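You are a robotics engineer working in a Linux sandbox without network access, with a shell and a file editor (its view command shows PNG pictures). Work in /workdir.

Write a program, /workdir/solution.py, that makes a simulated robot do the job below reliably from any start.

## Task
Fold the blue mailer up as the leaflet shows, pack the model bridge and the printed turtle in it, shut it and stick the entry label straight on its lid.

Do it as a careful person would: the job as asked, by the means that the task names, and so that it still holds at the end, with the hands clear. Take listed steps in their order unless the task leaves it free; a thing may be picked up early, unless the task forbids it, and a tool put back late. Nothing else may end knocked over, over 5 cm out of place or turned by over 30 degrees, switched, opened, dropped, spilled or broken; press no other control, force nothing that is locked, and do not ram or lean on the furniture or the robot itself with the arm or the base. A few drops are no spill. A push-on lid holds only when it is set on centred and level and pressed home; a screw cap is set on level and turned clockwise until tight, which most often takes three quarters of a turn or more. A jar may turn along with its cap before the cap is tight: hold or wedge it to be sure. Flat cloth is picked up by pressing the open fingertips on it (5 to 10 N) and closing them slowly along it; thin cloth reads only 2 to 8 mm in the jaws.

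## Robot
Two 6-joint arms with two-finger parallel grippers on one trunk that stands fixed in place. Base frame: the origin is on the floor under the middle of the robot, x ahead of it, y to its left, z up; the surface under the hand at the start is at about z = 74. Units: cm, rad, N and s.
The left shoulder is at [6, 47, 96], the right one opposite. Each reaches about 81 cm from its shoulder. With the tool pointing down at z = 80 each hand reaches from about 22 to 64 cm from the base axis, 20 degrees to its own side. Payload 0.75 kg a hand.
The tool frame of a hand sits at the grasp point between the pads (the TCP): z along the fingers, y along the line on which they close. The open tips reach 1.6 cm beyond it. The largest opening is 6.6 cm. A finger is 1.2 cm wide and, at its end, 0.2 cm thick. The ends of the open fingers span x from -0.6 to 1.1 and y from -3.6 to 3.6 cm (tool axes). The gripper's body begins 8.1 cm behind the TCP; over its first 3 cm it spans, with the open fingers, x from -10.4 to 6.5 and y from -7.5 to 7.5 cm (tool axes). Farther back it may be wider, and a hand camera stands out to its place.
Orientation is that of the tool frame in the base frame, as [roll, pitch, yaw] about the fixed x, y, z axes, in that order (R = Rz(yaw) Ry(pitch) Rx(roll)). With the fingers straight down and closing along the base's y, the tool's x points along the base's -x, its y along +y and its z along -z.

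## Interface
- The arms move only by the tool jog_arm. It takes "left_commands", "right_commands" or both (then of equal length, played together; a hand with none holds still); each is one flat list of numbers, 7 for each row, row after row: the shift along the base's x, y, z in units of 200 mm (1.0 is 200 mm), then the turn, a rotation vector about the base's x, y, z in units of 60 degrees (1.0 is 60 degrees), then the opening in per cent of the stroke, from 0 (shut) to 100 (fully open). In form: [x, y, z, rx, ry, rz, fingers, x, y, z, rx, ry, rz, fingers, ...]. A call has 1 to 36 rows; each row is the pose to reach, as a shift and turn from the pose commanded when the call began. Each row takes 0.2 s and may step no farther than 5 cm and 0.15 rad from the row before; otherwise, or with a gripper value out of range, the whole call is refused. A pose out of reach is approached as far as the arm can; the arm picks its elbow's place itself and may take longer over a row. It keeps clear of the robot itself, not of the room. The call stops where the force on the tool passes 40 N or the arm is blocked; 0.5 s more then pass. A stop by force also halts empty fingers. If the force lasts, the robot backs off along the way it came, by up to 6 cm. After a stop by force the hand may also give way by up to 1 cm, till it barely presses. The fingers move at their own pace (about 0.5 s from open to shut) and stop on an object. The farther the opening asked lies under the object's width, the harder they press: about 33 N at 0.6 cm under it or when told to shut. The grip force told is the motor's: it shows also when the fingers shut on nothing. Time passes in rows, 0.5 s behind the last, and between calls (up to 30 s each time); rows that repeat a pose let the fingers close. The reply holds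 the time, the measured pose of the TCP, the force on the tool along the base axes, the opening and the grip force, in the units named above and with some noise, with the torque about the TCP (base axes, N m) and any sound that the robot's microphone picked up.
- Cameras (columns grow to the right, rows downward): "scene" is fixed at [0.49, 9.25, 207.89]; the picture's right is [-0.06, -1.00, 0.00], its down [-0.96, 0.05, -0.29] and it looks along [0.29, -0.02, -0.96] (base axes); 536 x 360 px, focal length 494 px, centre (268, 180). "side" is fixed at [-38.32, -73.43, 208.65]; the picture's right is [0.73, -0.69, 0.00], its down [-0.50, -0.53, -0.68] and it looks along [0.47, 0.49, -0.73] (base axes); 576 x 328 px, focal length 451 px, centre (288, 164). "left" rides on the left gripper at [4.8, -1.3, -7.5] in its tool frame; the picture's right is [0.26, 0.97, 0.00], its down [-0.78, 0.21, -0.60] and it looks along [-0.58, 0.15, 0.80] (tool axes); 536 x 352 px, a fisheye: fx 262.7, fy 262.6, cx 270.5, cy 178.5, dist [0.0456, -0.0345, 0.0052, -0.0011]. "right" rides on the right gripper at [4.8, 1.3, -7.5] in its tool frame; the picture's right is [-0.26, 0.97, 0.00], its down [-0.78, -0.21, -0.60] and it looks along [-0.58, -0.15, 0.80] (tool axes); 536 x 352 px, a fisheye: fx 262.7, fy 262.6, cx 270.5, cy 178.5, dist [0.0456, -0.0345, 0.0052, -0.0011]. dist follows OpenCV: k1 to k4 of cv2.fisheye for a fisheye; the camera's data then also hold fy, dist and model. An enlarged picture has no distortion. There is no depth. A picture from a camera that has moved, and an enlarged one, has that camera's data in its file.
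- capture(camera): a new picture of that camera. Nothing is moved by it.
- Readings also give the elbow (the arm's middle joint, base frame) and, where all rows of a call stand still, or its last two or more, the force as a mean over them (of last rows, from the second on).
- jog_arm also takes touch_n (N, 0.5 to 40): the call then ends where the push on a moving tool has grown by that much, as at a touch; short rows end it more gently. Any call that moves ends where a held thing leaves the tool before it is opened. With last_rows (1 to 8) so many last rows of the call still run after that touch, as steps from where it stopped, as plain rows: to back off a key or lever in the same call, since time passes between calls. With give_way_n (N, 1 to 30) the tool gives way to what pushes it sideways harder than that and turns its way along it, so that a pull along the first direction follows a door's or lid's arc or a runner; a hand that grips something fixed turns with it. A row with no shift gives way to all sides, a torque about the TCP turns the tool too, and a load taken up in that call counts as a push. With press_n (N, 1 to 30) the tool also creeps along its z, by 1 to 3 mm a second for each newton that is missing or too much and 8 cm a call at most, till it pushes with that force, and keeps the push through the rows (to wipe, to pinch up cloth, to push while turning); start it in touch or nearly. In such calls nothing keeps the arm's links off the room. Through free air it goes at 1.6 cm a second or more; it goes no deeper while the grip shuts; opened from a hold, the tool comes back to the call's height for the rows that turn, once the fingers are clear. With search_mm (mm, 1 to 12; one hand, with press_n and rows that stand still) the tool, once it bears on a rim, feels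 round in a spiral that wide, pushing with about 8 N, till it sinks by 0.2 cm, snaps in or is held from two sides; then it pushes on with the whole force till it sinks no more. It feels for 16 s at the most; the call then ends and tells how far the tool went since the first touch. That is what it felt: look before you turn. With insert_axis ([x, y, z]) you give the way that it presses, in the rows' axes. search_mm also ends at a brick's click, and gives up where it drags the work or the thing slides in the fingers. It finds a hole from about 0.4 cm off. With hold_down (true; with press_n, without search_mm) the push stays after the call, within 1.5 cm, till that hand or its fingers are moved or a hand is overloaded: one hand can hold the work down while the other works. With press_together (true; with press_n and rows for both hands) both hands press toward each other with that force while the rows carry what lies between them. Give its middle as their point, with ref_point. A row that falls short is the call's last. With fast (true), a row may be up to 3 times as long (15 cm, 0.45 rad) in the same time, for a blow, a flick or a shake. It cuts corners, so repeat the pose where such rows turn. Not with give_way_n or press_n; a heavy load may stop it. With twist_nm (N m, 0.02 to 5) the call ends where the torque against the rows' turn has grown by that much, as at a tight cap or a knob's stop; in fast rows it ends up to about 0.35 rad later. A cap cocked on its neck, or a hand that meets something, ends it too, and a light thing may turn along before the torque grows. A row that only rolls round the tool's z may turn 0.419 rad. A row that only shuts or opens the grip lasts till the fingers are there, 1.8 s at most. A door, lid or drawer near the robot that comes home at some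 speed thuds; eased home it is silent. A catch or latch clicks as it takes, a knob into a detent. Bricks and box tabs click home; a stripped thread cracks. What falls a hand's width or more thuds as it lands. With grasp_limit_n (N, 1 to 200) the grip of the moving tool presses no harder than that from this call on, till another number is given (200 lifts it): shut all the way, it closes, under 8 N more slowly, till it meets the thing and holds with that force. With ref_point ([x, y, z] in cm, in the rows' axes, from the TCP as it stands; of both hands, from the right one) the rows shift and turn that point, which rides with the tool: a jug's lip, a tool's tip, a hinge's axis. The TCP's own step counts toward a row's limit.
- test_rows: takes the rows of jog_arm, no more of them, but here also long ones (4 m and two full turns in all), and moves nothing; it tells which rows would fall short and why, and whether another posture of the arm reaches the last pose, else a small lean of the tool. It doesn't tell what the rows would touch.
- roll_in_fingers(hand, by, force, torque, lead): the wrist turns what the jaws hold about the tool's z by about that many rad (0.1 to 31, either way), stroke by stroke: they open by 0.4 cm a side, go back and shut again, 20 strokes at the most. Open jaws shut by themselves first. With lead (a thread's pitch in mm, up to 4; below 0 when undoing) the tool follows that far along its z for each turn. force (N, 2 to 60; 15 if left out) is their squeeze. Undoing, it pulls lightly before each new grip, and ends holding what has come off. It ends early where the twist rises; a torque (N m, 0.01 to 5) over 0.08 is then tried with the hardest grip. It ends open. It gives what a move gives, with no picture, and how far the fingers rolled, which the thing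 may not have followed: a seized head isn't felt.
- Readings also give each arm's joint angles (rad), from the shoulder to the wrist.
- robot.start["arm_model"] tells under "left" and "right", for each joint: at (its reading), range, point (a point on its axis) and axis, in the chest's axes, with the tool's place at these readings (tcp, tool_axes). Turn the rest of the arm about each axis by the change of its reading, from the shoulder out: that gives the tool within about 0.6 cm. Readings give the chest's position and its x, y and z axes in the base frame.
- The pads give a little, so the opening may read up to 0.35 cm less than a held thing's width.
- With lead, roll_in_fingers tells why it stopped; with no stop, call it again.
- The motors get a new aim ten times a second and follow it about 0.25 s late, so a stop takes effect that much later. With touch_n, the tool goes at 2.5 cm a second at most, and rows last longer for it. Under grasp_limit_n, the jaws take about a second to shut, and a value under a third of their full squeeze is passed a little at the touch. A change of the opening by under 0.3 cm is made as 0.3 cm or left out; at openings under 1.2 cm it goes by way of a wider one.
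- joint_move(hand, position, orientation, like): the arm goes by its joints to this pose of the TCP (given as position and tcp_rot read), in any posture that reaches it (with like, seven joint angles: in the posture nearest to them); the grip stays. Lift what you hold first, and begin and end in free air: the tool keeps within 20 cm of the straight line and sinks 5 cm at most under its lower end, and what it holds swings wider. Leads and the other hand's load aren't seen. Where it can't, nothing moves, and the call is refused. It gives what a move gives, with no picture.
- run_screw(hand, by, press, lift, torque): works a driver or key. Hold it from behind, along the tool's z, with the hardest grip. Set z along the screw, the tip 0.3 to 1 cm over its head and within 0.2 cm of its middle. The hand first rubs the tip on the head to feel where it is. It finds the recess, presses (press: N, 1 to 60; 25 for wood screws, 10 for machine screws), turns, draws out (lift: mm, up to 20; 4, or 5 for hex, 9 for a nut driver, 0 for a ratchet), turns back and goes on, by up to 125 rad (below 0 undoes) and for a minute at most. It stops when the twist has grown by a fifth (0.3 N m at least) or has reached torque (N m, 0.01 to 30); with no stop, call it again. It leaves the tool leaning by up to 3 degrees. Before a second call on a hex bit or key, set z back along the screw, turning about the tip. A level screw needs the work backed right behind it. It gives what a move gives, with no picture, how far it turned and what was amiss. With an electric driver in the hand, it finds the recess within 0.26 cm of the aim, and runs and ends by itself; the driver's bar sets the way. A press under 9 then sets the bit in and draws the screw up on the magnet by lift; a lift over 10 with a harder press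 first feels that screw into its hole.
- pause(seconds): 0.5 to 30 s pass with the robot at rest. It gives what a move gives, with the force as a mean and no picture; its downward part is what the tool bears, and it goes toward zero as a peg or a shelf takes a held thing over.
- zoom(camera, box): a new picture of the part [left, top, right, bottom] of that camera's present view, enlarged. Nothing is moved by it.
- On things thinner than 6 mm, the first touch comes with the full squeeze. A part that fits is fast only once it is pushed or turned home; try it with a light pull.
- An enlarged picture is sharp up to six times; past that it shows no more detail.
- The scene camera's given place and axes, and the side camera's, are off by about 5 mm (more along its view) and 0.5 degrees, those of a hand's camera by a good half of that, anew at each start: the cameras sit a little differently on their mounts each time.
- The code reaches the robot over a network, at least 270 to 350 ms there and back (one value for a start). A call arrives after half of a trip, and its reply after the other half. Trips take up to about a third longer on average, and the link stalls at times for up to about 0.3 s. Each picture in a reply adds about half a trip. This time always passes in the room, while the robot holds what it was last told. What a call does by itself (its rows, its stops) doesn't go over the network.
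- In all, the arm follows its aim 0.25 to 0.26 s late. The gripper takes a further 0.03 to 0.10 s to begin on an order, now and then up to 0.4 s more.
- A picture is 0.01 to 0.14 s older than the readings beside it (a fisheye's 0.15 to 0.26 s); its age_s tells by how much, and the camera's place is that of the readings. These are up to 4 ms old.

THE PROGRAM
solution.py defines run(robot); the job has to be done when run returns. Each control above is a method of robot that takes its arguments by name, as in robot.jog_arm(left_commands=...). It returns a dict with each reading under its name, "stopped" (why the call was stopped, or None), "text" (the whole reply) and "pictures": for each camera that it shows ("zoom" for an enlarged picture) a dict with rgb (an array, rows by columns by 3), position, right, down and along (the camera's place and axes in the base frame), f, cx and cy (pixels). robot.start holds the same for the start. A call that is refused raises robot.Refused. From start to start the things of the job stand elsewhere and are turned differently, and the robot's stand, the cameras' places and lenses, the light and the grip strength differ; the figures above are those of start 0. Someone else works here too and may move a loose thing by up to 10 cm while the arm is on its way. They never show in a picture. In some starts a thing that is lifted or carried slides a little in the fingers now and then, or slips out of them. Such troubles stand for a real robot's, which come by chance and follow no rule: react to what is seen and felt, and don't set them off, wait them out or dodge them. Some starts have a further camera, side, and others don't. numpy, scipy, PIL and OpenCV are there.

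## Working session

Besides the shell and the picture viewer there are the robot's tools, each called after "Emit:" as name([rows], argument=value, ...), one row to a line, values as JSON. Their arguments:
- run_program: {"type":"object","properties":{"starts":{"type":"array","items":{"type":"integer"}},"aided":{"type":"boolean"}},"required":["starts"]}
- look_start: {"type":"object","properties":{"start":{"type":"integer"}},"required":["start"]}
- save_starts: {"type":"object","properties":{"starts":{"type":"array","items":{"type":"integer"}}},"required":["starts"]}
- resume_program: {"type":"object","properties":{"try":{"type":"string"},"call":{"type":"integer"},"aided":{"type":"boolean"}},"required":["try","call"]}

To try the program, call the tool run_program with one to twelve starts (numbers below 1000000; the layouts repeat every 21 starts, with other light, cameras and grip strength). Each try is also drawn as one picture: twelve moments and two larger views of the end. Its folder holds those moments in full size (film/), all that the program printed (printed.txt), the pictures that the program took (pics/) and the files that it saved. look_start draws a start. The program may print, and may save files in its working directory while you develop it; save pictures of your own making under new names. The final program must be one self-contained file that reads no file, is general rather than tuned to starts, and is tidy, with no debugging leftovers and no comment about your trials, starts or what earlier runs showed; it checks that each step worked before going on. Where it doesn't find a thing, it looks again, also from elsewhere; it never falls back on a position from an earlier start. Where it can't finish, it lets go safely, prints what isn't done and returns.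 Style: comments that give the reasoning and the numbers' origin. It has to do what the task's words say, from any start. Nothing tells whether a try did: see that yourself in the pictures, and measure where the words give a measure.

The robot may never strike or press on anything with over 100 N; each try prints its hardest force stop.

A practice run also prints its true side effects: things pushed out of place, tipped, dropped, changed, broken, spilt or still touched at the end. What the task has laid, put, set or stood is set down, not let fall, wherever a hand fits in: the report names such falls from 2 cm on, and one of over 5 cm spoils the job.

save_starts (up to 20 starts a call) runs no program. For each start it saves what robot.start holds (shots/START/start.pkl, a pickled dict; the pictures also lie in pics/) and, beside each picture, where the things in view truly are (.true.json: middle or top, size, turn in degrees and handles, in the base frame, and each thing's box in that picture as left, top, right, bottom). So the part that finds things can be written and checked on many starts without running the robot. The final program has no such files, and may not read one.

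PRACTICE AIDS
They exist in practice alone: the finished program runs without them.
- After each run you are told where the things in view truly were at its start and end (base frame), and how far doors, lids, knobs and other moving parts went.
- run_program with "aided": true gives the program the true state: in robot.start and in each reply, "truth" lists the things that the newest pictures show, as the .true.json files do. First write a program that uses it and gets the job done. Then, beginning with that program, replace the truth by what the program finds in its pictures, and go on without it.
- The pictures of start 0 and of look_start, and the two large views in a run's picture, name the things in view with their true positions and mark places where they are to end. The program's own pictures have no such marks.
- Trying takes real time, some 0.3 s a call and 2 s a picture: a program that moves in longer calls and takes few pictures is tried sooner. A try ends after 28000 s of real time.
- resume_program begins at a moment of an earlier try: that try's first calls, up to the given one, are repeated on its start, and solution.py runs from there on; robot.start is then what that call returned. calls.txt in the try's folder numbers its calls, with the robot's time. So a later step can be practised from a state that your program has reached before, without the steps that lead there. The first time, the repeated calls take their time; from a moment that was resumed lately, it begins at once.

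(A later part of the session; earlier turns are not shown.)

```bash
cd /workdir; ls; ls src dev; wc -l src/* dev/*
```

```text
# NOTES (dev only)
Leaflet: 1 flat; 2 front+back wall up; 3 four ears in; 4 outer side walls up; 5 inner walls rolled over, tabs in floor slots;
6 lid's 2 side flaps + front tuck flap folded; 7 lid shut, all three flaps INSIDE; 8 label on lid (drawn right of centre, 7 cm side front-back).
mont.py out cols scale files... -> montage.  shots/0..19 saved starts.
Mailer yaw (truth) -90 = lid away from robot. starts with odd yaw: 1(15) 3(-142) 4(81) 5(102) 11(46) 14(-172) 17(-65)
__pycache__
dev
last.sh
mk.sh
mont.py
pics
runs
shots
solution.py
src
start0
dev:
calfit.py
calfit2.py
clear.py
des.py
dev.py
dry.py
e.py
e_back.py
e_back2.py
e_ears.py
e_overfold.py
e_roll.py
e_side.py
kin.py
lay.py
lib0.py
play.py
stiff.py
util.py

src:
00_head.py
10_motion.py
15_room.py
20_mailer.py
40_fold.py
60_job.py
   87 src/00_head.py
  275 src/10_motion.py
  120 src/15_room.py
   71 src/20_mailer.py
  197 src/40_fold.py
   61 src/60_job.py
   47 dev/calfit.py
   25 dev/calfit2.py
   38 dev/clear.py
   42 dev/des.py
  115 dev/dev.py
   39 dev/dry.py
   22 dev/e.py
   33 dev/e_back.py
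   20 dev/e_back2.py
   32 dev/e_ears.py
   28 dev/e_overfold.py
   18 dev/e_roll.py
   34 dev/e_side.py
   22 dev/kin.py
   15 dev/lay.py
   90 dev/lib0.py
   38 dev/play.py
   16 dev/stiff.py
   19 dev/util.py
 1504 total
```

```bash
cd /workdir; cat src/00_head.py src/10_motion.py src/15_room.py
```

```text
import functools
import itertools

import cv2
import numpy as np
from scipy.optimize import least_squares
from scipy.spatial import ConvexHull
from scipy.spatial.transform import Rotation

HANDS = ("left", "right")
SIDE = {"left": -1, "right": 1}          # which end of the mailer a hand works at
OTHER = {"left": "right", "right": "left"}
TABLE_Z = 74.0
UP = np.array([0.0, 0.0, 1.0])


class Trouble(Exception):
    """A step cannot be done, or did not work."""


class OutOfReach(Trouble):
    """An arm cannot take a pose."""


# ---------------------------------------------------------------- geometry

def unit(v):
    v = np.asarray(v, float)
    return v / np.linalg.norm(v, axis=-1, keepdims=True)


def sind(a):
    return np.sin(np.radians(a))


def cosd(a):
    return np.cos(np.radians(a))


def wrap(a, period=360.0):
    return (a + period / 2) % period - period / 2


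def rx(a):
    c, s = cosd(a), sind(a)
    return np.array([[1, 0, 0], [0, c, -s], [0, s, c]])


def ry(a):
    c, s = cosd(a), sind(a)
    return np.array([[c, 0, s], [0, 1, 0], [-s, 0, c]])


def rz(a):
    c, s = cosd(a), sind(a)
    return np.array([[c, -s, 0], [s, c, 0], [0, 0, 1]])


def from_rotvec(v):
    return cv2.Rodrigues(np.asarray(v, float))[0]


def to_rotvec(R):
    return Rotation.from_matrix(R).as_rotvec()


class Frame:
    """A rigid placement: local points -> outer points."""

    def __init__(self, p=(0, 0, 0), R=None):
        self.p = np.array(p, float)
        self.R = np.eye(3) if R is None else R

    def __call__(self, points):
        return np.asarray(points, float) @ self.R.T + self.p

    def __matmul__(self, other):
        return Frame(self(other.p), self.R @ other.R)

    def inv(self):
        return Frame(-self.R.T @ self.p, self.R.T)

    @property
    def yaw(self):
        return np.degrees(np.arctan2(self.R[1, 0], self.R[0, 0]))


# ---------------------------------------------------------------- the arms

OPEN = 6.6
TIP = np.array([0.25, 0.0, 1.6])          # middle of the fingers' ends, tool frame
POINT_DOWN = np.diag([-1.0, 1.0, -1.0])


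def axes(camera, tilt=0.0, bank=0.0):
    """Tool axes for fingers that point down, with the hand camera toward azimuth `camera`.

    `tilt` leans the hand toward its camera, `bank` across that, toward azimuth `camera` - 90.
    """
    return rz(camera) @ rx(bank) @ ry(tilt) @ rz(180) @ POINT_DOWN


class Pose:
    """Where a hand is to be: the middle of its fingertips, its axes and its opening.

    With `finger`, `point` is the end of the finger that lies toward that direction.
    `force` is what the fingertips are to exert there.
    """

    def __init__(self, point, R, gap=0.0, finger=(0, 0, 0), force=(0, 0, 0)):
        self.p = np.asarray(point, float) - np.sign(R[:, 1] @ finger) * gap / 2 * R[:, 1]
        self.R = R
        self.gap = gap
        self.force = np.asarray(force, float)

    def mirrored(self):
        flip = np.array([-1, 1, 1])
        return Pose(self.p * flip, flip[:, None] * self.R * [1, -1, 1], self.gap, force=self.force * flip)

    def placed(self, frame):
        return Pose(frame(self.p), frame.R @ self.R, self.gap, force=frame.R @ self.force)

    def pushing(self, force):
        return Pose(self.p, self.R, self.gap, force=force)

    def shifted(self, by):
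        return Pose(self.p + by, self.R, self.gap)

    def raised(self, by):
        return self.shifted(by * UP)

    def backed(self, by):
        return self.shifted(-by * self.R[:, 2])

    def opened(self, gap):
        return Pose(self.p, self.R, gap)

    @property
    def tool(self):
        return Frame(self.p - self.R @ TIP, self.R)


class Arm:
    """Kinematics of one arm, with what makes it differ from its readings and commands."""

    JOINTS = [0, 1, 3, 4, 5, 6]                       # the third of the seven readings is a dummy
    TOOL = np.array([[0, 0, 1.0], [0, 1, 0], [-1, 0, 0]])   # tool axes in the last link's

    def __init__(self, hand, start):
        model = start["arm_model"][hand]
        points = np.array(model["point"]) + start["chest position"]
        self.hand = hand
        self.shoulder = points[1]
        self.upper = np.linalg.norm(points[3] - points[1])
        self.fore = np.linalg.norm(points[5] - points[3])
        self.reach = np.linalg.norm(np.array(model["tcp"]) + start["chest position"] - points[5])
        self.crook = np.arccos((points[3] - points[1])[2] / self.upper) - model["at"][1]
        turn = np.sign(model["axis"][0][2])           # the left arm's three rolls count the other way
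        self.sense = np.array([turn, 1, 1, turn, 1, turn])
        self.range = np.array(model["range"])[self.JOINTS]
        self.offsets = np.zeros(6)                    # true minus read joint angles
        self.mount = np.zeros(6)                      # the hand camera's shift (cm) and turn (rad)
        self.read(start)
        self.gap = self.read_gap
        self.goal = self.q.copy()                     # read angles that the last move aimed at
        self.push = np.zeros(3)                       # and the force that it was to exert
        self.drag = np.zeros(6)                       # side of the friction band of each joint
        # The hands start pointing straight down and hang below their command.
        self.command = Frame([*self.tool_read.p[:2], self.tool_read.p[2] + 0.65], POINT_DOWN)

    def read(self, reply):
        self.tool_read = Frame(reply[self.hand + "_position"],
                               Rotation.from_euler("xyz", reply[self.hand + "_tcp_rot"]).as_matrix())
        self.q = np.array(reply[self.hand + "_joint angles"])[self.JOINTS]
        self.read_gap = reply[self.hand + "_finger_gap"]
        self.force = np.array(reply[self.hand + "_wrist_force"])

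    def links(self, q):
        """Elbow, wrist and tool axes at the joint angles q."""
        a = np.degrees(q * self.sense)
        waist = rz(a[0])
        elbow = self.shoulder + waist @ ry(a[1] + np.degrees(self.crook)) @ (self.upper * UP)
        fore = waist @ ry(a[1] + a[2] - 90)
        return elbow, elbow + self.fore * fore[:, 0], fore @ rx(a[3]) @ ry(a[4]) @ rx(a[5]) @ self.TOOL

    def forward(self, q):
        _, wrist, R = self.links(q)
        return Frame(wrist + self.reach * R[:, 2], R)

    def place_wrist(self, wrist):
        """The first three joint angles, elbow up."""
        d = wrist - self.shoulder
        far = np.linalg.norm(d)
        if not 15 < far < self.upper + self.fore - 0.7:
            raise OutOfReach(f"the {self.hand} arm does not reach {np.round(wrist)}")
        lift = np.arccos((self.upper ** 2 + far ** 2 - self.fore ** 2) / (2 * self.upper * far))
        bend = np.arccos((far ** 2 - self.upper ** 2 - self.fore ** 2) / (2 * self.upper * self.fore))
        return np.array([np.arctan2(d[1], d[0]) * self.sense[0],
                         np.arccos(d[2] / far) - lift - self.crook, bend + self.crook])

    def inverse(self, tool):
        """Joint angles for a tool frame, with the elbow up and the wrist bent down."""
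        q = self.place_wrist(tool.p - self.reach * tool.R[:, 2])
        a = np.degrees(q)
        W = (rz(a[0] * self.sense[0]) @ ry(a[1] + a[2] - 90)).T @ tool.R @ self.TOOL.T
        wrist = [np.arctan2(W[1, 0], -W[2, 0]), np.arccos(np.clip(W[0, 0], -1, 1)), np.arctan2(W[0, 1], W[0, 2])]
        return np.r_[q, wrist * self.sense[3:]]

    def angles_for(self, pose):
        """Read joint angles at which the hand truly has this pose."""
        q = self.inverse(pose.tool) - self.offsets
        # A straight wrist is singular: its two rolls would spin.
        if q[4] < 0.1 or np.any(q < self.range[:, 0] + 0.06) or np.any(q > self.range[:, 1] - 0.06):
            raise OutOfReach(f"the {self.hand} arm's joints do not allow {np.round(pose.p)}: {np.round(q, 2)}")
        return q

    def pose_at(self, q, gap):
        tool = self.forward(q + self.offsets)
        return Pose(tool(TIP), tool.R, gap)

    @property
    def pose(self):
        """Where the hand truly is."""
        return self.pose_at(self.q, self.read_gap)

    @property
    def target(self):
        """Where the hand was last sent."""
        return self.pose_at(self.goal, self.gap)

    def load(self, q):
        """Gravity's moments (N m) on the joints, from rough link masses (kg)."""
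        elbow, wrist, R = self.links(q)
        out = rz(np.degrees(q[0] * self.sense[0]))[:, 0]
        e, w, t = (elbow - self.shoulder) @ out, (wrist - elbow) @ out, R[:, 2] @ out
        at_elbow = 0.0981 * (1.64 * w + 10.0 * t)
        return np.array([0, at_elbow + 0.0981 * 2.79 * e, at_elbow, 0, 0, 0])

    def sag(self, q):
        """How far the joints rest beyond their command (fitted: rad per N m)."""
        return self.load(q) * [0, 0.002, 0.0011, 0, 0, 0]

    def band(self, q):
        """How far friction makes each joint trail its command (fitted; it grows with load)."""
        return ([2, 2.5, 4, 3.4, 3.8, 3] + np.abs(self.load(q)) * [0, 1.2, 0.8, 0, 0, 0]) / 1000

    def give(self, q, force):
        """How far each joint's command has to lead for the fingertips to exert a force.

        The waist is by far the softest joint, so a plain push beyond a surface would
        come out askew. Measured: 3 mm/N across the arm, 0.5 along it and 0.85 downward.
        """
        if not force.any():
            return np.zeros(6)
        here = self.forward(q)(TIP)
        levers = np.array([self.forward(q + d)(TIP) - here for d in 1e-4 * np.eye(6)]) / 1e-2
        return levers @ force * [0.0125, 0.0029, 0.0033, 0.016, 0.003, 0]

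    def between(self, q0, pose, step, swing, least=1):
        """Joint angles, one set a row, that take the fingertips straight to a pose.

        With `swing` the wrist joints go evenly to their new angles, which keeps a large
        turn off the straight wrist and the roll's end stops; else the tool turns evenly.
        """
        first = self.pose_at(q0, pose.gap)
        q1 = self.angles_for(pose)
        turn = to_rotvec(pose.R @ first.R.T)
        spin = np.abs(q1 - q0).max() / 0.12 if swing else np.abs(q1 - q0).max() / 0.3
        count = int(np.ceil(max(1, least, np.linalg.norm(pose.p - first.p) / step, np.linalg.norm(turn) / 0.09, spin)))
        path = []
        for t in np.arange(1, count + 1) / count:
            point = first.p + t * (pose.p - first.p)
            if swing:
                q = q0 + t * (q1 - q0)
                q[:3] = least_squares(lambda a: self.pose_at(np.r_[a, q[3:]], 0).p - point, q[:3], method="lm").x
            else:
                q = self.angles_for(Pose(point, from_rotvec(t * turn) @ first.R))
            if np.abs(q - (path[-1] if path else q0)).max() > 0.8:
                raise OutOfReach(f"the {self.hand} wrist would flip on the way to {np.round(pose.p)}")
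            path.append(q)
        return path

    def plan(self, poses, step, swing):
        """Commands, one a row, that make up for sag and friction on the way through poses."""
        rows = []
        q0, drag, last, before, gap = self.goal, self.drag, self.command, self.push, self.gap
        for pose in poses:
            ramp = int(np.ceil(np.linalg.norm(pose.force - before) / 5))
            if pose.force.any():
                path = self.between(q0, pose, step, swing, ramp)
                ramp = len(path)
            else:                                     # stop pushing before leaving, or the work is dragged
                path = [q0] * ramp + self.between(q0, pose, step, swing)
            for i, q in enumerate(path, 1):
                push = pose.force if i >= ramp else before + (pose.force - before) * i / ramp
                # A joint that moves by 2 mrad has to be pulled from the far edge of its band.
                drag = np.clip(drag + (q - q0) / 0.001, -1, 1)
                command = self.forward(q - self.sag(q) + drag * self.band(q) + self.give(q, push))
                turn = to_rotvec(command.R @ last.R.T)
                parts = int(max(np.linalg.norm(turn) / 0.145, np.linalg.norm(command.p - last.p) / 4.8)) + 1
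                for t in np.arange(1, parts + 1) / parts:
                    rows.append((Frame(last.p + t * (command.p - last.p), from_rotvec(t * turn) @ last.R),
                                 gap + (pose.gap - gap) * i / len(path), q, drag, push))
                q0, last = q, command
            before, gap = pose.force, pose.gap
        return rows


class Rig:
    """The robot, moved by true poses of its fingertips."""

    def __init__(self, robot):
        self.robot = robot
        self.arms = {hand: Arm(hand, robot.start) for hand in HANDS}
        self.heard = ""

    def __getitem__(self, hand):
        return self.arms[hand]

    def take(self, reply):
        for arm in self.arms.values():
            arm.read(reply)
        self.heard += " ".join(line for line in reply["text"].split("\n")
                               if not line.startswith(("left_", "right_", "chest", "clock", "left joints", "right joints", "stops so")))

    def move(self, paths, frame=None, step=1.0, swing=False, rest=0, free=False, **options):
        """Take each named hand through its poses; `step` is cm a row.

        `free` says that the hands end in free air, where any miss is an error in the
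        command that we keep track of, and is learnt from. Returns whether the move ran through.
        """
        plans = {}
        for hand, poses in paths.items():
            poses = [poses] if isinstance(poses, Pose) else poses
            plans[hand] = self[hand].plan([p.placed(frame) if frame else p for p in poses], step, swing)
        count = max(map(len, plans.values())) + rest
        for first in range(0, count, 36):
            orders = {}
            for hand, rows in plans.items():
                arm, numbers = self[hand], []
                for i in range(first, min(first + 36, count)):
                    command, gap, q, drag, push = rows[min(i, len(rows) - 1)]
                    numbers += [*(command.p - arm.command.p) / 20,
                                *to_rotvec(command.R @ arm.command.R.T) / np.radians(60),
                                np.clip(100 * gap / OPEN, 0, 100)]
                orders[hand + "_commands"] = [float(n) for n in numbers]
                arm.command, arm.gap, arm.goal, arm.drag, arm.push = command, gap, q, drag, push
            reply = self.robot.jog_arm(**orders, **options)
            self.take(reply)
            if reply["stopped"] or "out of reach" in reply["text"]:
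                for hand in HANDS if reply["stopped"] else plans:     # a stop resets both commands
                    arm = self[hand]
                    arm.command, arm.goal = arm.forward(arm.q - arm.sag(arm.q)), arm.q.copy()
                    arm.push = np.zeros(3)
                return False
        if free:
            for hand in plans:
                arm = self[hand]
                arm.command.p += 0.5 * np.clip(arm.pose.p - arm.target.p, -1.5, 1.5)
        return True


# ---------------------------------------------------------------- keeping clear

def block(x, y, z):
    return np.array(list(itertools.product(x, y, z)), float)


class Shape:
    """Convex parts, given by their corners."""

    def __init__(self, parts):
        hulls = [ConvexHull(part) for part in parts]
        planes = [np.unique(hull.equations.round(4), axis=0) for hull in hulls]
        self.firsts = np.cumsum([0] + [len(p) for p in planes[:-1]])
        self.planes = np.vstack(planes)
        edges = [hull.points[list(pair)] for hull in hulls
                 for pair in {pair for face in hull.simplices for pair in itertools.combinations(sorted(face), 2)}]
        self.points = np.vstack([np.linspace(a, b, int(np.linalg.norm(a - b) / 1.2) + 2) for a, b in edges])

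    def distance(self, points):
        heights = points @ self.planes[:, :3].T + self.planes[:, 3]
        return np.maximum.reduceat(heights, self.firsts, axis=1).min(initial=99.0)

    def gap(self, other, frame):
        """The distance to another shape, which `frame` places."""
        theirs = frame(other.points)
        near = np.all((self.points > theirs.min(0) - 3) & (self.points < theirs.max(0) + 3), axis=1)
        return min(self.distance(theirs), other.distance(frame.inv()(self.points[near])))


@functools.lru_cache(maxsize=None)
def hand_shape(hand, gap):
    """A hand in its tool frame, from the robot's data sheet and from pictures of it."""
    y = 1.3 * SIDE[hand]
    parts = [block((-3.3, 2.8), (-7.5, 7.5), (-10.3, -7.7)),          # the fingers' rail
             block((3, 6.5), (y - 2, y + 2), (-10.5, -6.8)),          # the hand camera
             block((-11.6, -3), (-2.3, 2.3), (-13.8, -9.2)),          # the bracket opposite
             block((-3.5, 3.5), (-3.5, 3.5), (-23, -10))]             # the wrist
    finger = np.r_[block((-0.35, 0.85), (0, 0.2), [1.6]), block((-3.05, 3.05), (0, 2.9), (-4.5, -7.5))]
    return Shape(parts + [(finger + (0, gap / 2, 0)) * (1, side, 1) for side in (1, -1)])


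PLATFORM = block((0, 18.2), (-70, 70), (60, 80.5))    # the robot's own, on which its arms stand


def clearance(arm, q, gap, room):
    """How far a hand and its forearm are from a shape in the base frame."""
    elbow, wrist, _ = arm.links(q + arm.offsets)
    return min(room.gap(hand_shape(arm.hand, round(gap)), arm.forward(q + arm.offsets)),
               room.distance(np.linspace(elbow, wrist, 8)) - 3.5)


class Traffic:
    """Finds free ways for the hands among the things in the room."""

    def __init__(self, rig, shapes):
        self.rig, self.shapes = rig, shapes

    def between_hands(self, places):
        tools = [self.rig[h].forward(places[h][0] + self.rig[h].offsets) for h in HANDS]
        left, right = (hand_shape(h, round(places[h][1])) for h in HANDS)
        return left.gap(right, tools[0].inv() @ tools[1])

    def is_free(self, places, ways):
        """Whether the hands can take these ways together: with 1.5 cm to spare, or what their ends have."""
        tracks = {}
        for hand, poses in ways.items():
            tracks[hand] = track = [places[hand]]
            for pose in poses:
                path = self.rig[hand].between(track[-1][0], pose, 2.5, True)
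                track += zip(path, np.linspace(track[-1][1], pose.gap, len(path) + 1)[1:])

        def gaps(row):
            now = {**places, **{hand: track[min(row, len(track) - 1)] for hand, track in tracks.items()}}
            return np.array([self.between_hands(now)] + [clearance(self.rig[hand], *now[hand], shape)
                                                         for hand in tracks for shape in self.shapes])

        rows = max(map(len, tracks.values()))
        needed = np.minimum(1.5, np.minimum(gaps(0), gaps(rows)) - 0.35)
        return gaps(rows)[0] > 0.3 and all(np.all(gaps(row) > needed) for row in range(1, rows - 1))

    def way(self, places, hand, goal):
        """Poses that take one hand to its goal while the other stands: straight, over the top or round outside."""
        here = self.rig[hand].pose_at(*places[hand])
        ways = [[goal]]
        for out, height in itertools.product((0, 8, 16), (3, 9, 14, 20, 26)):
            a, b = (p.raised(max(0, TABLE_Z + height - p.p[2])) for p in (here, goal))
            aside = [p.shifted((-0.3 * out, -SIDE[hand] * out, 0)) for p in (a, b) if out]
            ways += [[a, *aside, b, goal], [here.backed(5), *aside, b, goal]]
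        for way in ways:
            try:
                if self.is_free(places, {hand: way}):
                    return way
            except OutOfReach:
                continue
        raise Trouble(f"the {hand} hand finds no free way to {np.round(goal.p)}")

    def legs(self, goals):
        """Moves, one after the other, that take the hands to their goals."""
        start = {hand: (self.rig[hand].goal, self.rig[hand].gap) for hand in HANDS}
        orders = list(itertools.permutations(goals.items()))
        orders += [((OTHER[order[0][0]], parked(OTHER[order[0][0]])), *order) for order in orders]
        for order in orders:
            places, legs = dict(start), []
            try:
                for hand, goal in order:
                    legs.append({hand: self.way(places, hand, goal)})
                    places[hand] = (self.rig[hand].angles_for(goal), goal.gap)
            except Trouble as trouble:
                reason = trouble
                continue
            together = {hand: way for leg in legs for hand, way in leg.items()}
            return [together] if len(legs) == 2 and self.is_free(start, together) else legs
        raise reason


def parked(hand):
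    """High up at the hand's own side, where it hides little of the table."""
    return Pose((27, -SIDE[hand] * 50, TABLE_Z + 22), axes(180 + 30 * SIDE[hand]))
```

```bash
cd /workdir; cat src/20_mailer.py src/40_fold.py src/60_job.py
```

```text
# ---------------------------------------------------------------- the mailer
# Mailer frame: u to the right, v toward the lid, z up, origin under the middle of the
# floor. All sizes were measured on enlarged pictures of the flat blank.

CARD = 0.28                               # thickness; the creases lie at half of it
HALF_U, HALF_V, WALL = 8.83, 4.65, 5.7    # floor's half sizes, height of the walls
EAR_U, EAR_END = 8.49, 12.7
TOP_U, INNER_U, INNER_END = 14.53, 15.2, 20.7
LID_V, TUCK_V, TUCK_END = 10.35, 19.3, 24.45
WING_U, WING_END = 7.73, 12.5


def both_halves(half):
    return half + [(-u, v) for u, v in half[::-1]]


def list_panels():
    """Name: parent, direction from the crease to the free end, crease's place, outline."""
    panels = {
        "floor": (None, 0, 0, both_halves([(HALF_U, -HALF_V), (HALF_U, HALF_V)])),
        "front wall": ("floor", -90, HALF_V, both_halves([(EAR_U, -LID_V), (EAR_U, -HALF_V)])),
        "back wall": ("floor", 90, HALF_V, both_halves([(EAR_U, HALF_V), (EAR_U, LID_V)])),
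        "lid": ("back wall", 90, LID_V, both_halves([(WING_U, LID_V), (WING_U, TUCK_V)])),
        "tuck flap": ("lid", 90, TUCK_V, both_halves([(7.25, TUCK_V), (7.25, 22.45), (6.98, 23.45),
                                                     (6.25, 24.18), (5.25, TUCK_END)]))}
    ear = [(EAR_U, 5.0), (EAR_END, 5.0), (EAR_END, 8.55), (10.3, 10.05), (EAR_U, 10.1)]
    for hand, s in SIDE.items():
        for name, parent, crease, outline in (
                ("front ear", "front wall", EAR_U, [(u, -v) for u, v in ear[::-1]]),
                ("back ear", "back wall", EAR_U, ear),
                ("outer wall", "floor", HALF_U, [(HALF_U, -4.75), (TOP_U, -4.75), (TOP_U, 4.75), (HALF_U, 4.75)]),
                ("wall top", hand + " outer wall", TOP_U,
                 [(TOP_U, -4.35), (INNER_U, -4.35), (INNER_U, 4.35), (TOP_U, 4.35)]),
                ("inner wall", hand + " wall top", INNER_U,
                 [(INNER_U, -4.33), (INNER_END, -4.05), (INNER_END, 4.05), (INNER_U, 4.33)]),
                ("lid wing", "lid", WING_U, [(WING_U, 10.6), (8.6, 10.8), (10, 11.6), (11.4, 12.9),
                                             (WING_END, 14.4), (WING_END, 17.0), (WING_U, 18.65)])):
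            panels[f"{hand} {name}"] = (parent, 90 - 90 * s, crease, [(s * u, v) for u, v in outline[::s]])
    return panels


PANELS = list_panels()


class Mailer:
    """Where the mailer lies and how far each crease is folded (degrees)."""

    def __init__(self, frame, folds=None):
        self.frame = frame
        self.folds = {**dict.fromkeys(PANELS, 0.0), **(folds or {})}

    def folded(self, folds):
        return Mailer(self.frame, {**self.folds, **folds})

    def panel(self, name):
        """Takes points of the flat blank to where this panel has them, in the mailer frame."""
        parent, direction, crease, _ = PANELS[name]
        if parent is None:
            return Frame()
        R = rz(direction) @ ry(-self.folds[name]) @ rz(-direction)
        pivot = rz(direction) @ (crease, 0, CARD / 2)
        return self.panel(parent) @ Frame(pivot - R @ pivot, R)

    def corners(self, name, z=CARD / 2):
        """A panel's outline in the base frame."""
        return (self.frame @ self.panel(name))([(u, v, z) for u, v in PANELS[name][3]])

    def slabs(self):
        return [np.r_[self.corners(name, 0), self.corners(name, CARD)] for name in PANELS]


# ---------------------------------------------------------------- folding
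# A fold is a list of moves in the mailer frame for a working and a holding hand. All
# poses are written for the right hand at the right end, and mirrored for the left hand.
# A crease keeps only 0.55 of its fold, so what has to stand by itself goes to 165 degrees.

U, V = np.array([1.0, 0, 0]), np.array([0, 1.0, 0])


class Move:
    """Poses for the working hand, the holding hand or both, with options for Rig.move."""

    def __init__(self, work=(), hold=(), **options):
        self.work, self.hold = ([p] if isinstance(p, Pose) else list(p) for p in (work, hold))
        self.options = options

    def paths(self, worker):
        return {hand: [p if hand == "right" else p.mirrored() for p in poses]
                for hand, poses in ((worker, self.work), (OTHER[worker], self.hold)) if poses}


def outside(folds, panel, u, v):
    """A point of a panel's outer face and the face's normal, with the creases at `folds`."""
    place = Mailer(Frame(), folds).panel(panel)
    return place((u, v, 0)), -place.R[:, 2]


def against(point, normal, R, depth, force):
    """Shut fingers that bear on a face with their flank, `depth` behind their ends."""
    half_sizes = np.array([0.6 + 0.4 * depth, 0.2 + 0.44 * depth])
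    middle = point + normal * (half_sizes @ np.abs(normal @ R[:, :2]))
    return Pose(middle + depth * R[:, 2], R, force=-force * normal)


def lift_edge(crease, end, v, hold):
    """Crease a flap that lies flat, so that its edge stays about 2 cm off the table.

    No finger gets under the card. So one pushes the edge toward the crease, three times
    as hard as the crease resists, and takes it up by friction. A fresh crease resists
    most at 13 degrees, and a third less once it has given.
    """
    def edge(angle, out=0.0, push=0.0):
        turn, moment = ry(-angle), np.interp(angle, [0, 16, 26], [0, 22, 12]) * bool(push)
        return Pose(turn @ U * (end - crease + out) + (crease, v, 0.1), axes(-90, 5, -9), 3.5, U,
                    turn @ (-push, 0, moment / (end - crease)))

    return [Move(edge(0, 0.9).raised(2.2)),
            Move([edge(0, 0.9), edge(0).pushing((-2, 0, -3))], step=0.5),
            Move([edge(0).pushing((-10, 0, -4))] + [edge(a, 0, min(10 + a / 2, 18)) for a in range(4, 37, 4)],
                 hold.pushing(hold.force - 10 * U), step=0.55),
            Move([edge(30, -0.2, 8), edge(22), edge(20, 2.3)], hold)]


def lift_wing():
    hold = Pose((4, 15.7, 0.6), axes(0, 30), 2, force=-25 * UP)
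    first, *rest = lift_edge(WING_U, WING_END, 15.7, hold)
    return [Move(first.work, hold.raised(2)), Move(hold=[hold.raised(0), hold], step=0.5), *rest,
            Move(hold=hold.raised(2))]


def raise_back_wall():
    """Grip the lid by its wing and swing the back wall over, with the lid leaning back.

    The lid has to be bent back to pass the holding hand, and that also keeps it out of the
    way later. First the whole blank is tipped up about the front wall, which creases that.
    """
    def grip(back=0, lid=0, tip=0, wing=None, u=8.9, gap=0.0, push=0.0):
        wing = np.interp(tip + back + lid, [0, 40, 90], [45, 30, 5]) if wing is None else wing
        place = (Frame((0, -HALF_V, 0), rx(tip)) @ Frame((0, HALF_V, 0))
                 @ Mailer(Frame(), {"back wall": back, "lid": lid, "right lid wing": wing}).panel("right lid wing"))
        return Pose(place((u, 15.2 + 0.27 * (u - 8.9), CARD / 2)), place.R @ axes(-90, -15, -90), gap,
                    force=rx(back) @ (0, -3 * bool(push), push))

    def under(wing, u):
        return Pose(grip(wing=wing, u=u).p - 0.15 * UP, grip(wing=48).R, 3.0, U)

    front = Pose((0, -6.4, 0.5), axes(-90, 5), 3)
    floor = Pose((0, -2.6, 0.5), axes(0, 0, 12))
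    return [Move(under(4, 14.2).raised(2.5), front.raised(2)),
            Move([under(4, 14.2), under(6, 11.0), under(28, 10.6), under(46, 10.6), under(46, 8.9)],
                 [front, front.pushing(-25 * UP)], step=0.7),
            Move(grip(), step=0.4, rest=3),
            Move([grip(tip=a) for a in range(5, 51, 5)], front.pushing(-32 * UP), step=1.5),
            Move([grip(tip=a) for a in range(45, 19, -5)], step=2),
            Move([grip(20, tip=10), grip(25)], [front.raised(4), floor.raised(4)], swing=True),
            Move(hold=[floor, floor.pushing(-28 * UP)], step=0.7),
            Move([grip(a, push=3) for a in range(40, 81, 10)]
                 + [grip(80, -a, push=12) for a in range(15, 91, 15)]),
            Move([grip(a, lid, push=f) for a, lid, f in ((85, -70, 9), (95, -55, 9), (110, -55, 9), (125, -65, 10),
                                                         (140, -80, 14), (152, -92, 22), (165, -102, 24), (180, -112, 22))], rest=2),
            Move([grip(a, -52) for a in range(130, 89, -20)] + [grip(90, -52, wing=15)]),
            Move([grip(90, -52, wing=15, gap=6), grip(90, -52, wing=15, u=15, gap=6)]),
            Move(hold=floor.raised(3))]


def raise_front_wall():
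    """Get a finger under the creased front wall and push it over as far as its ears let it."""
    def push(angle, force=0.0, reach=4.5):
        point, normal = outside({"front wall": angle}, "front wall", 3, -HALF_V - reach)
        R = axes(0, np.interp(angle, [20, 90], [20, 32]), np.interp(angle, [40, 90], [22, 6]))
        return Pose(point, R, 3.0, -V, -force * normal)

    hold = Pose((0, 2.0, 0.5), ry(36) @ axes(70, -3))
    return [Move(push(3, reach=6.5).raised(4), hold.raised(7)),
            Move(push(3, reach=6.5), [hold, hold.pushing(-28 * UP)], step=0.8),
            Move([push(8, reach=4.7)] + [push(a, min(a / 4, 6)) for a in range(20, 131, 10)], step=0.8),
            Move([push(a) for a in range(115, 60, -15)] + [push(60).raised(3), push(60).shifted((5, 0, 5))]),
            Move(hold=hold.backed(4), step=2)]


FRONT_GRIP = Pose((3, -HALF_V, 1.8), axes(0, 42), force=-12 * UP)


def grip_front_wall():
    """The best hold on the box: it also keeps the front wall upright."""
    above = FRONT_GRIP.opened(5).shifted(-1.2 * V)
    return [Move(Pose((15, -4, 9), axes(0, 30)), above.raised(6.5)),
            Move(hold=[above, FRONT_GRIP.opened(0)], rest=3, grasp_limit_n=200),
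            Move(hold=FRONT_GRIP)]


def release_front_wall():
    return [Move(), Move(hold=[FRONT_GRIP.opened(4), FRONT_GRIP.opened(4).raised(6.5)], step=1.5)]


def fold_ear(end):
    """Push the "front" or "back" ear round until it nearly lies on its wall.

    The back wall is soft by now. Leaning in, it would jam its ear on the side flap, and
    leaning out it would stay so: that ear is pushed low down.
    """
    def push(angle, force=0.0):
        ear = f"right {end} ear"
        point, normal = outside({f"{end} wall": 89, ear: angle}, ear, EAR_U + 3.1, -7.6 if end == "front" else 6.6)
        if end == "back":
            R = axes(0, np.interp(angle, [0, 120], [44, 26]), np.interp(angle, [60, 140], [0, 22]))
            return against(point, normal, R, 0.7, force)
        R = axes(0, np.interp(angle, [0, 120], [34, 26]))
        point = point + U * np.clip(2 * normal[0], 0, 1) - V * 0.65 * np.clip(-3 * normal[1], 0, 1) + R[:, 2]
        return Pose(point, R, max(0, 5.3 + point[1]) * (angle > 40), V, -force * normal * [1, angle < 90, 1])

    first = -20 if end == "front" else -80            # the back wall's fold has bent its ears back
    start = push(first).shifted(0.6 * U)
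    return [Move(start.shifted(3.5 * U)),
            Move([start] + [push(a, 4) for a in (*range(first + 20, 121, 20), 135, 150, 160)], step=0.8),
            Move([push(a) for a in (140, 115, 90, 70)] + [push(70).shifted((2, 0, 6))], step=1.5)]


def nudge_back_wall():
    """Stand the back wall upright again, or its ear's corner is in the way of the side wall's top."""
    def push(v):
        return Pose((8.0, v, 2.6), axes(0, 45))

    return [Move(push(7.5).shifted(6 * U)),
            Move([push(7.5), push(5.6).pushing(-5 * V)], step=0.7),
            Move([push(7.5), push(7.5).shifted(6 * U)], step=0.7)]


def lift_side():
    return lift_edge(TOP_U, INNER_END, -2.6, FRONT_GRIP)


def side_point(outer, roll, u):
    """On the inner wall; its own crease gives way first, the wall top's only round the ears."""
    top = np.interp(roll, [0, 110, 180], [0, 15, 90])
    folds = {"right outer wall": outer, "right wall top": top, "right inner wall": roll - top}
    return outside(folds, "right inner wall", u, 0)


def raise_side():
    """Get a finger under the creased side flap and stand the outer wall up."""
    def push(outer, roll, force=0.0, u=19.4):
        point, normal = side_point(outer, roll, u)
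        return Pose(point, axes(-90, 5, -np.interp(outer + roll, [60, 130], [26, 15])), 3.5, U, -force * normal)

    return [Move(push(0, 4, u=22.5).raised(3)),
            Move([push(0, 4, u=22.5), push(0, 6, u=19.8), push(0, 30, 3)] + [push(a, 38, 3) for a in range(10, 91, 10)]),
            Move([push(a, 30) for a in (75, 60, 45, 35)] + [push(35, 30).raised(6)], step=1.5)]


def roll_side():
    """Roll the inner wall over the ears with one finger, while the other backs the outer wall."""
    def push(outer, roll, force=0.0):
        point, normal = side_point(outer, roll, 18.8)
        back = np.interp(roll, [30, 60, 90, 150], [12, 10.5, 9.6, 9.0]) if outer == 90 else point[0] + 5
        R = axes(-90, 5, -np.interp(outer + roll, [90, 150, 230, 265], [25, 12, 10, 0]))
        return Pose(point + normal * np.interp(outer + roll, [90, 140], [0.4, 0.1]), R, back - point[0], -U,
                    -force * normal * [roll < 90, 0, 1])

    home = Pose((8.5, 0, 2.8), axes(-90, 5))
    return [Move(push(30, 25).raised(7)),
            Move([push(30, 25)] + [push(a, 30, 3) for a in (45, 60, 75, 90)]),
            Move([push(90, a, 5) for a in range(45, 181, 15)], step=0.5),
            Move(home, rest=4, grasp_limit_n=18),
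            Move(home.pushing(-24 * UP), rest=1),
            Move([home.opened(4), home.opened(4).raised(7)], grasp_limit_n=200)]


# ---------------------------------------------------------------- the job

class Bench:
    """The hands at work on the mailer, among the other things on the table."""

    def __init__(self, robot):
        self.robot = robot
        self.rig = Rig(robot)
        self.mailer = None
        self.things = {}                  # name: corners of what the hands and the mailer keep clear of
        self.table_edge = 0.0             # x of the table's near edge

    def room(self):
        return Shape([PLATFORM, *self.things.values()])

    def travel(self, goals):
        """Take hands through free air to poses in the base frame."""
        shapes = [self.room()] + ([Shape(self.mailer.slabs())] if self.mailer else [])
        for leg in Traffic(self.rig, shapes).legs(goals):
            if not self.rig.move(leg, step=2.5, swing=True, rest=1, free=True):
                raise Trouble("a hand was stopped on its way")
        for _ in range(4):
            if all(np.linalg.norm(self.rig[hand].pose.p - goal.p) < 0.4 for hand, goal in goals.items()):
                break
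            self.rig.move(goals, rest=1, free=True)

    def perform(self, worker, moves):
        frame = self.mailer.frame
        self.travel({hand: poses[0].placed(frame) for hand, poses in moves[0].paths(worker).items()})
        for move in moves[1:]:
            self.rig.move(move.paths(worker), frame, **move.options)

    def fits(self, worker, moves, frame, room):
        """Whether the hands reach all of a fold, clear of the room, with the mailer at `frame`."""
        for move in moves:
            for hand, poses in move.paths(worker).items():
                for pose in poses[::-2] + poses[:1]:
                    try:
                        q = self.rig[hand].angles_for(pose.placed(frame))
                    except OutOfReach:
                        return False
                    if clearance(self.rig[hand], q, pose.gap, room) < 0.8:
                        return False
        return True

    def drag(self, points, goal):
        """Press the fingertips of both hands on two points of the card and slide it to `goal`."""
        start = self.mailer.frame
        turn = wrap(goal.yaw - start.yaw)
        frames = [Frame(start.p + t * (goal.p - start.p), rz(start.yaw + t * turn))
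                  for t in np.linspace(0, 1, int(abs(turn) / 10) + 2)]
        tracks = {hand: [Pose(frame((*points[hand], 0.5)), axes(-90 * SIDE[hand], 20), 1.0) for frame in frames]
                  for hand in HANDS}
        self.travel({hand: track[0].raised(2) for hand, track in tracks.items()})
        self.rig.move({hand: [track[0], track[0].pushing(-14 * UP)] for hand, track in tracks.items()})
        pulls = {hand: [pose.pushing(6 * unit(b.p - a.p + 1e-3 * UP) - 14 * UP)
                        for a, b in zip(track, track[1:]) for pose in (a, b)] for hand, track in tracks.items()}
        self.rig.move(pulls, rest=1)
        self.rig.move({hand: track[-1].raised(2) for hand, track in tracks.items()})
```

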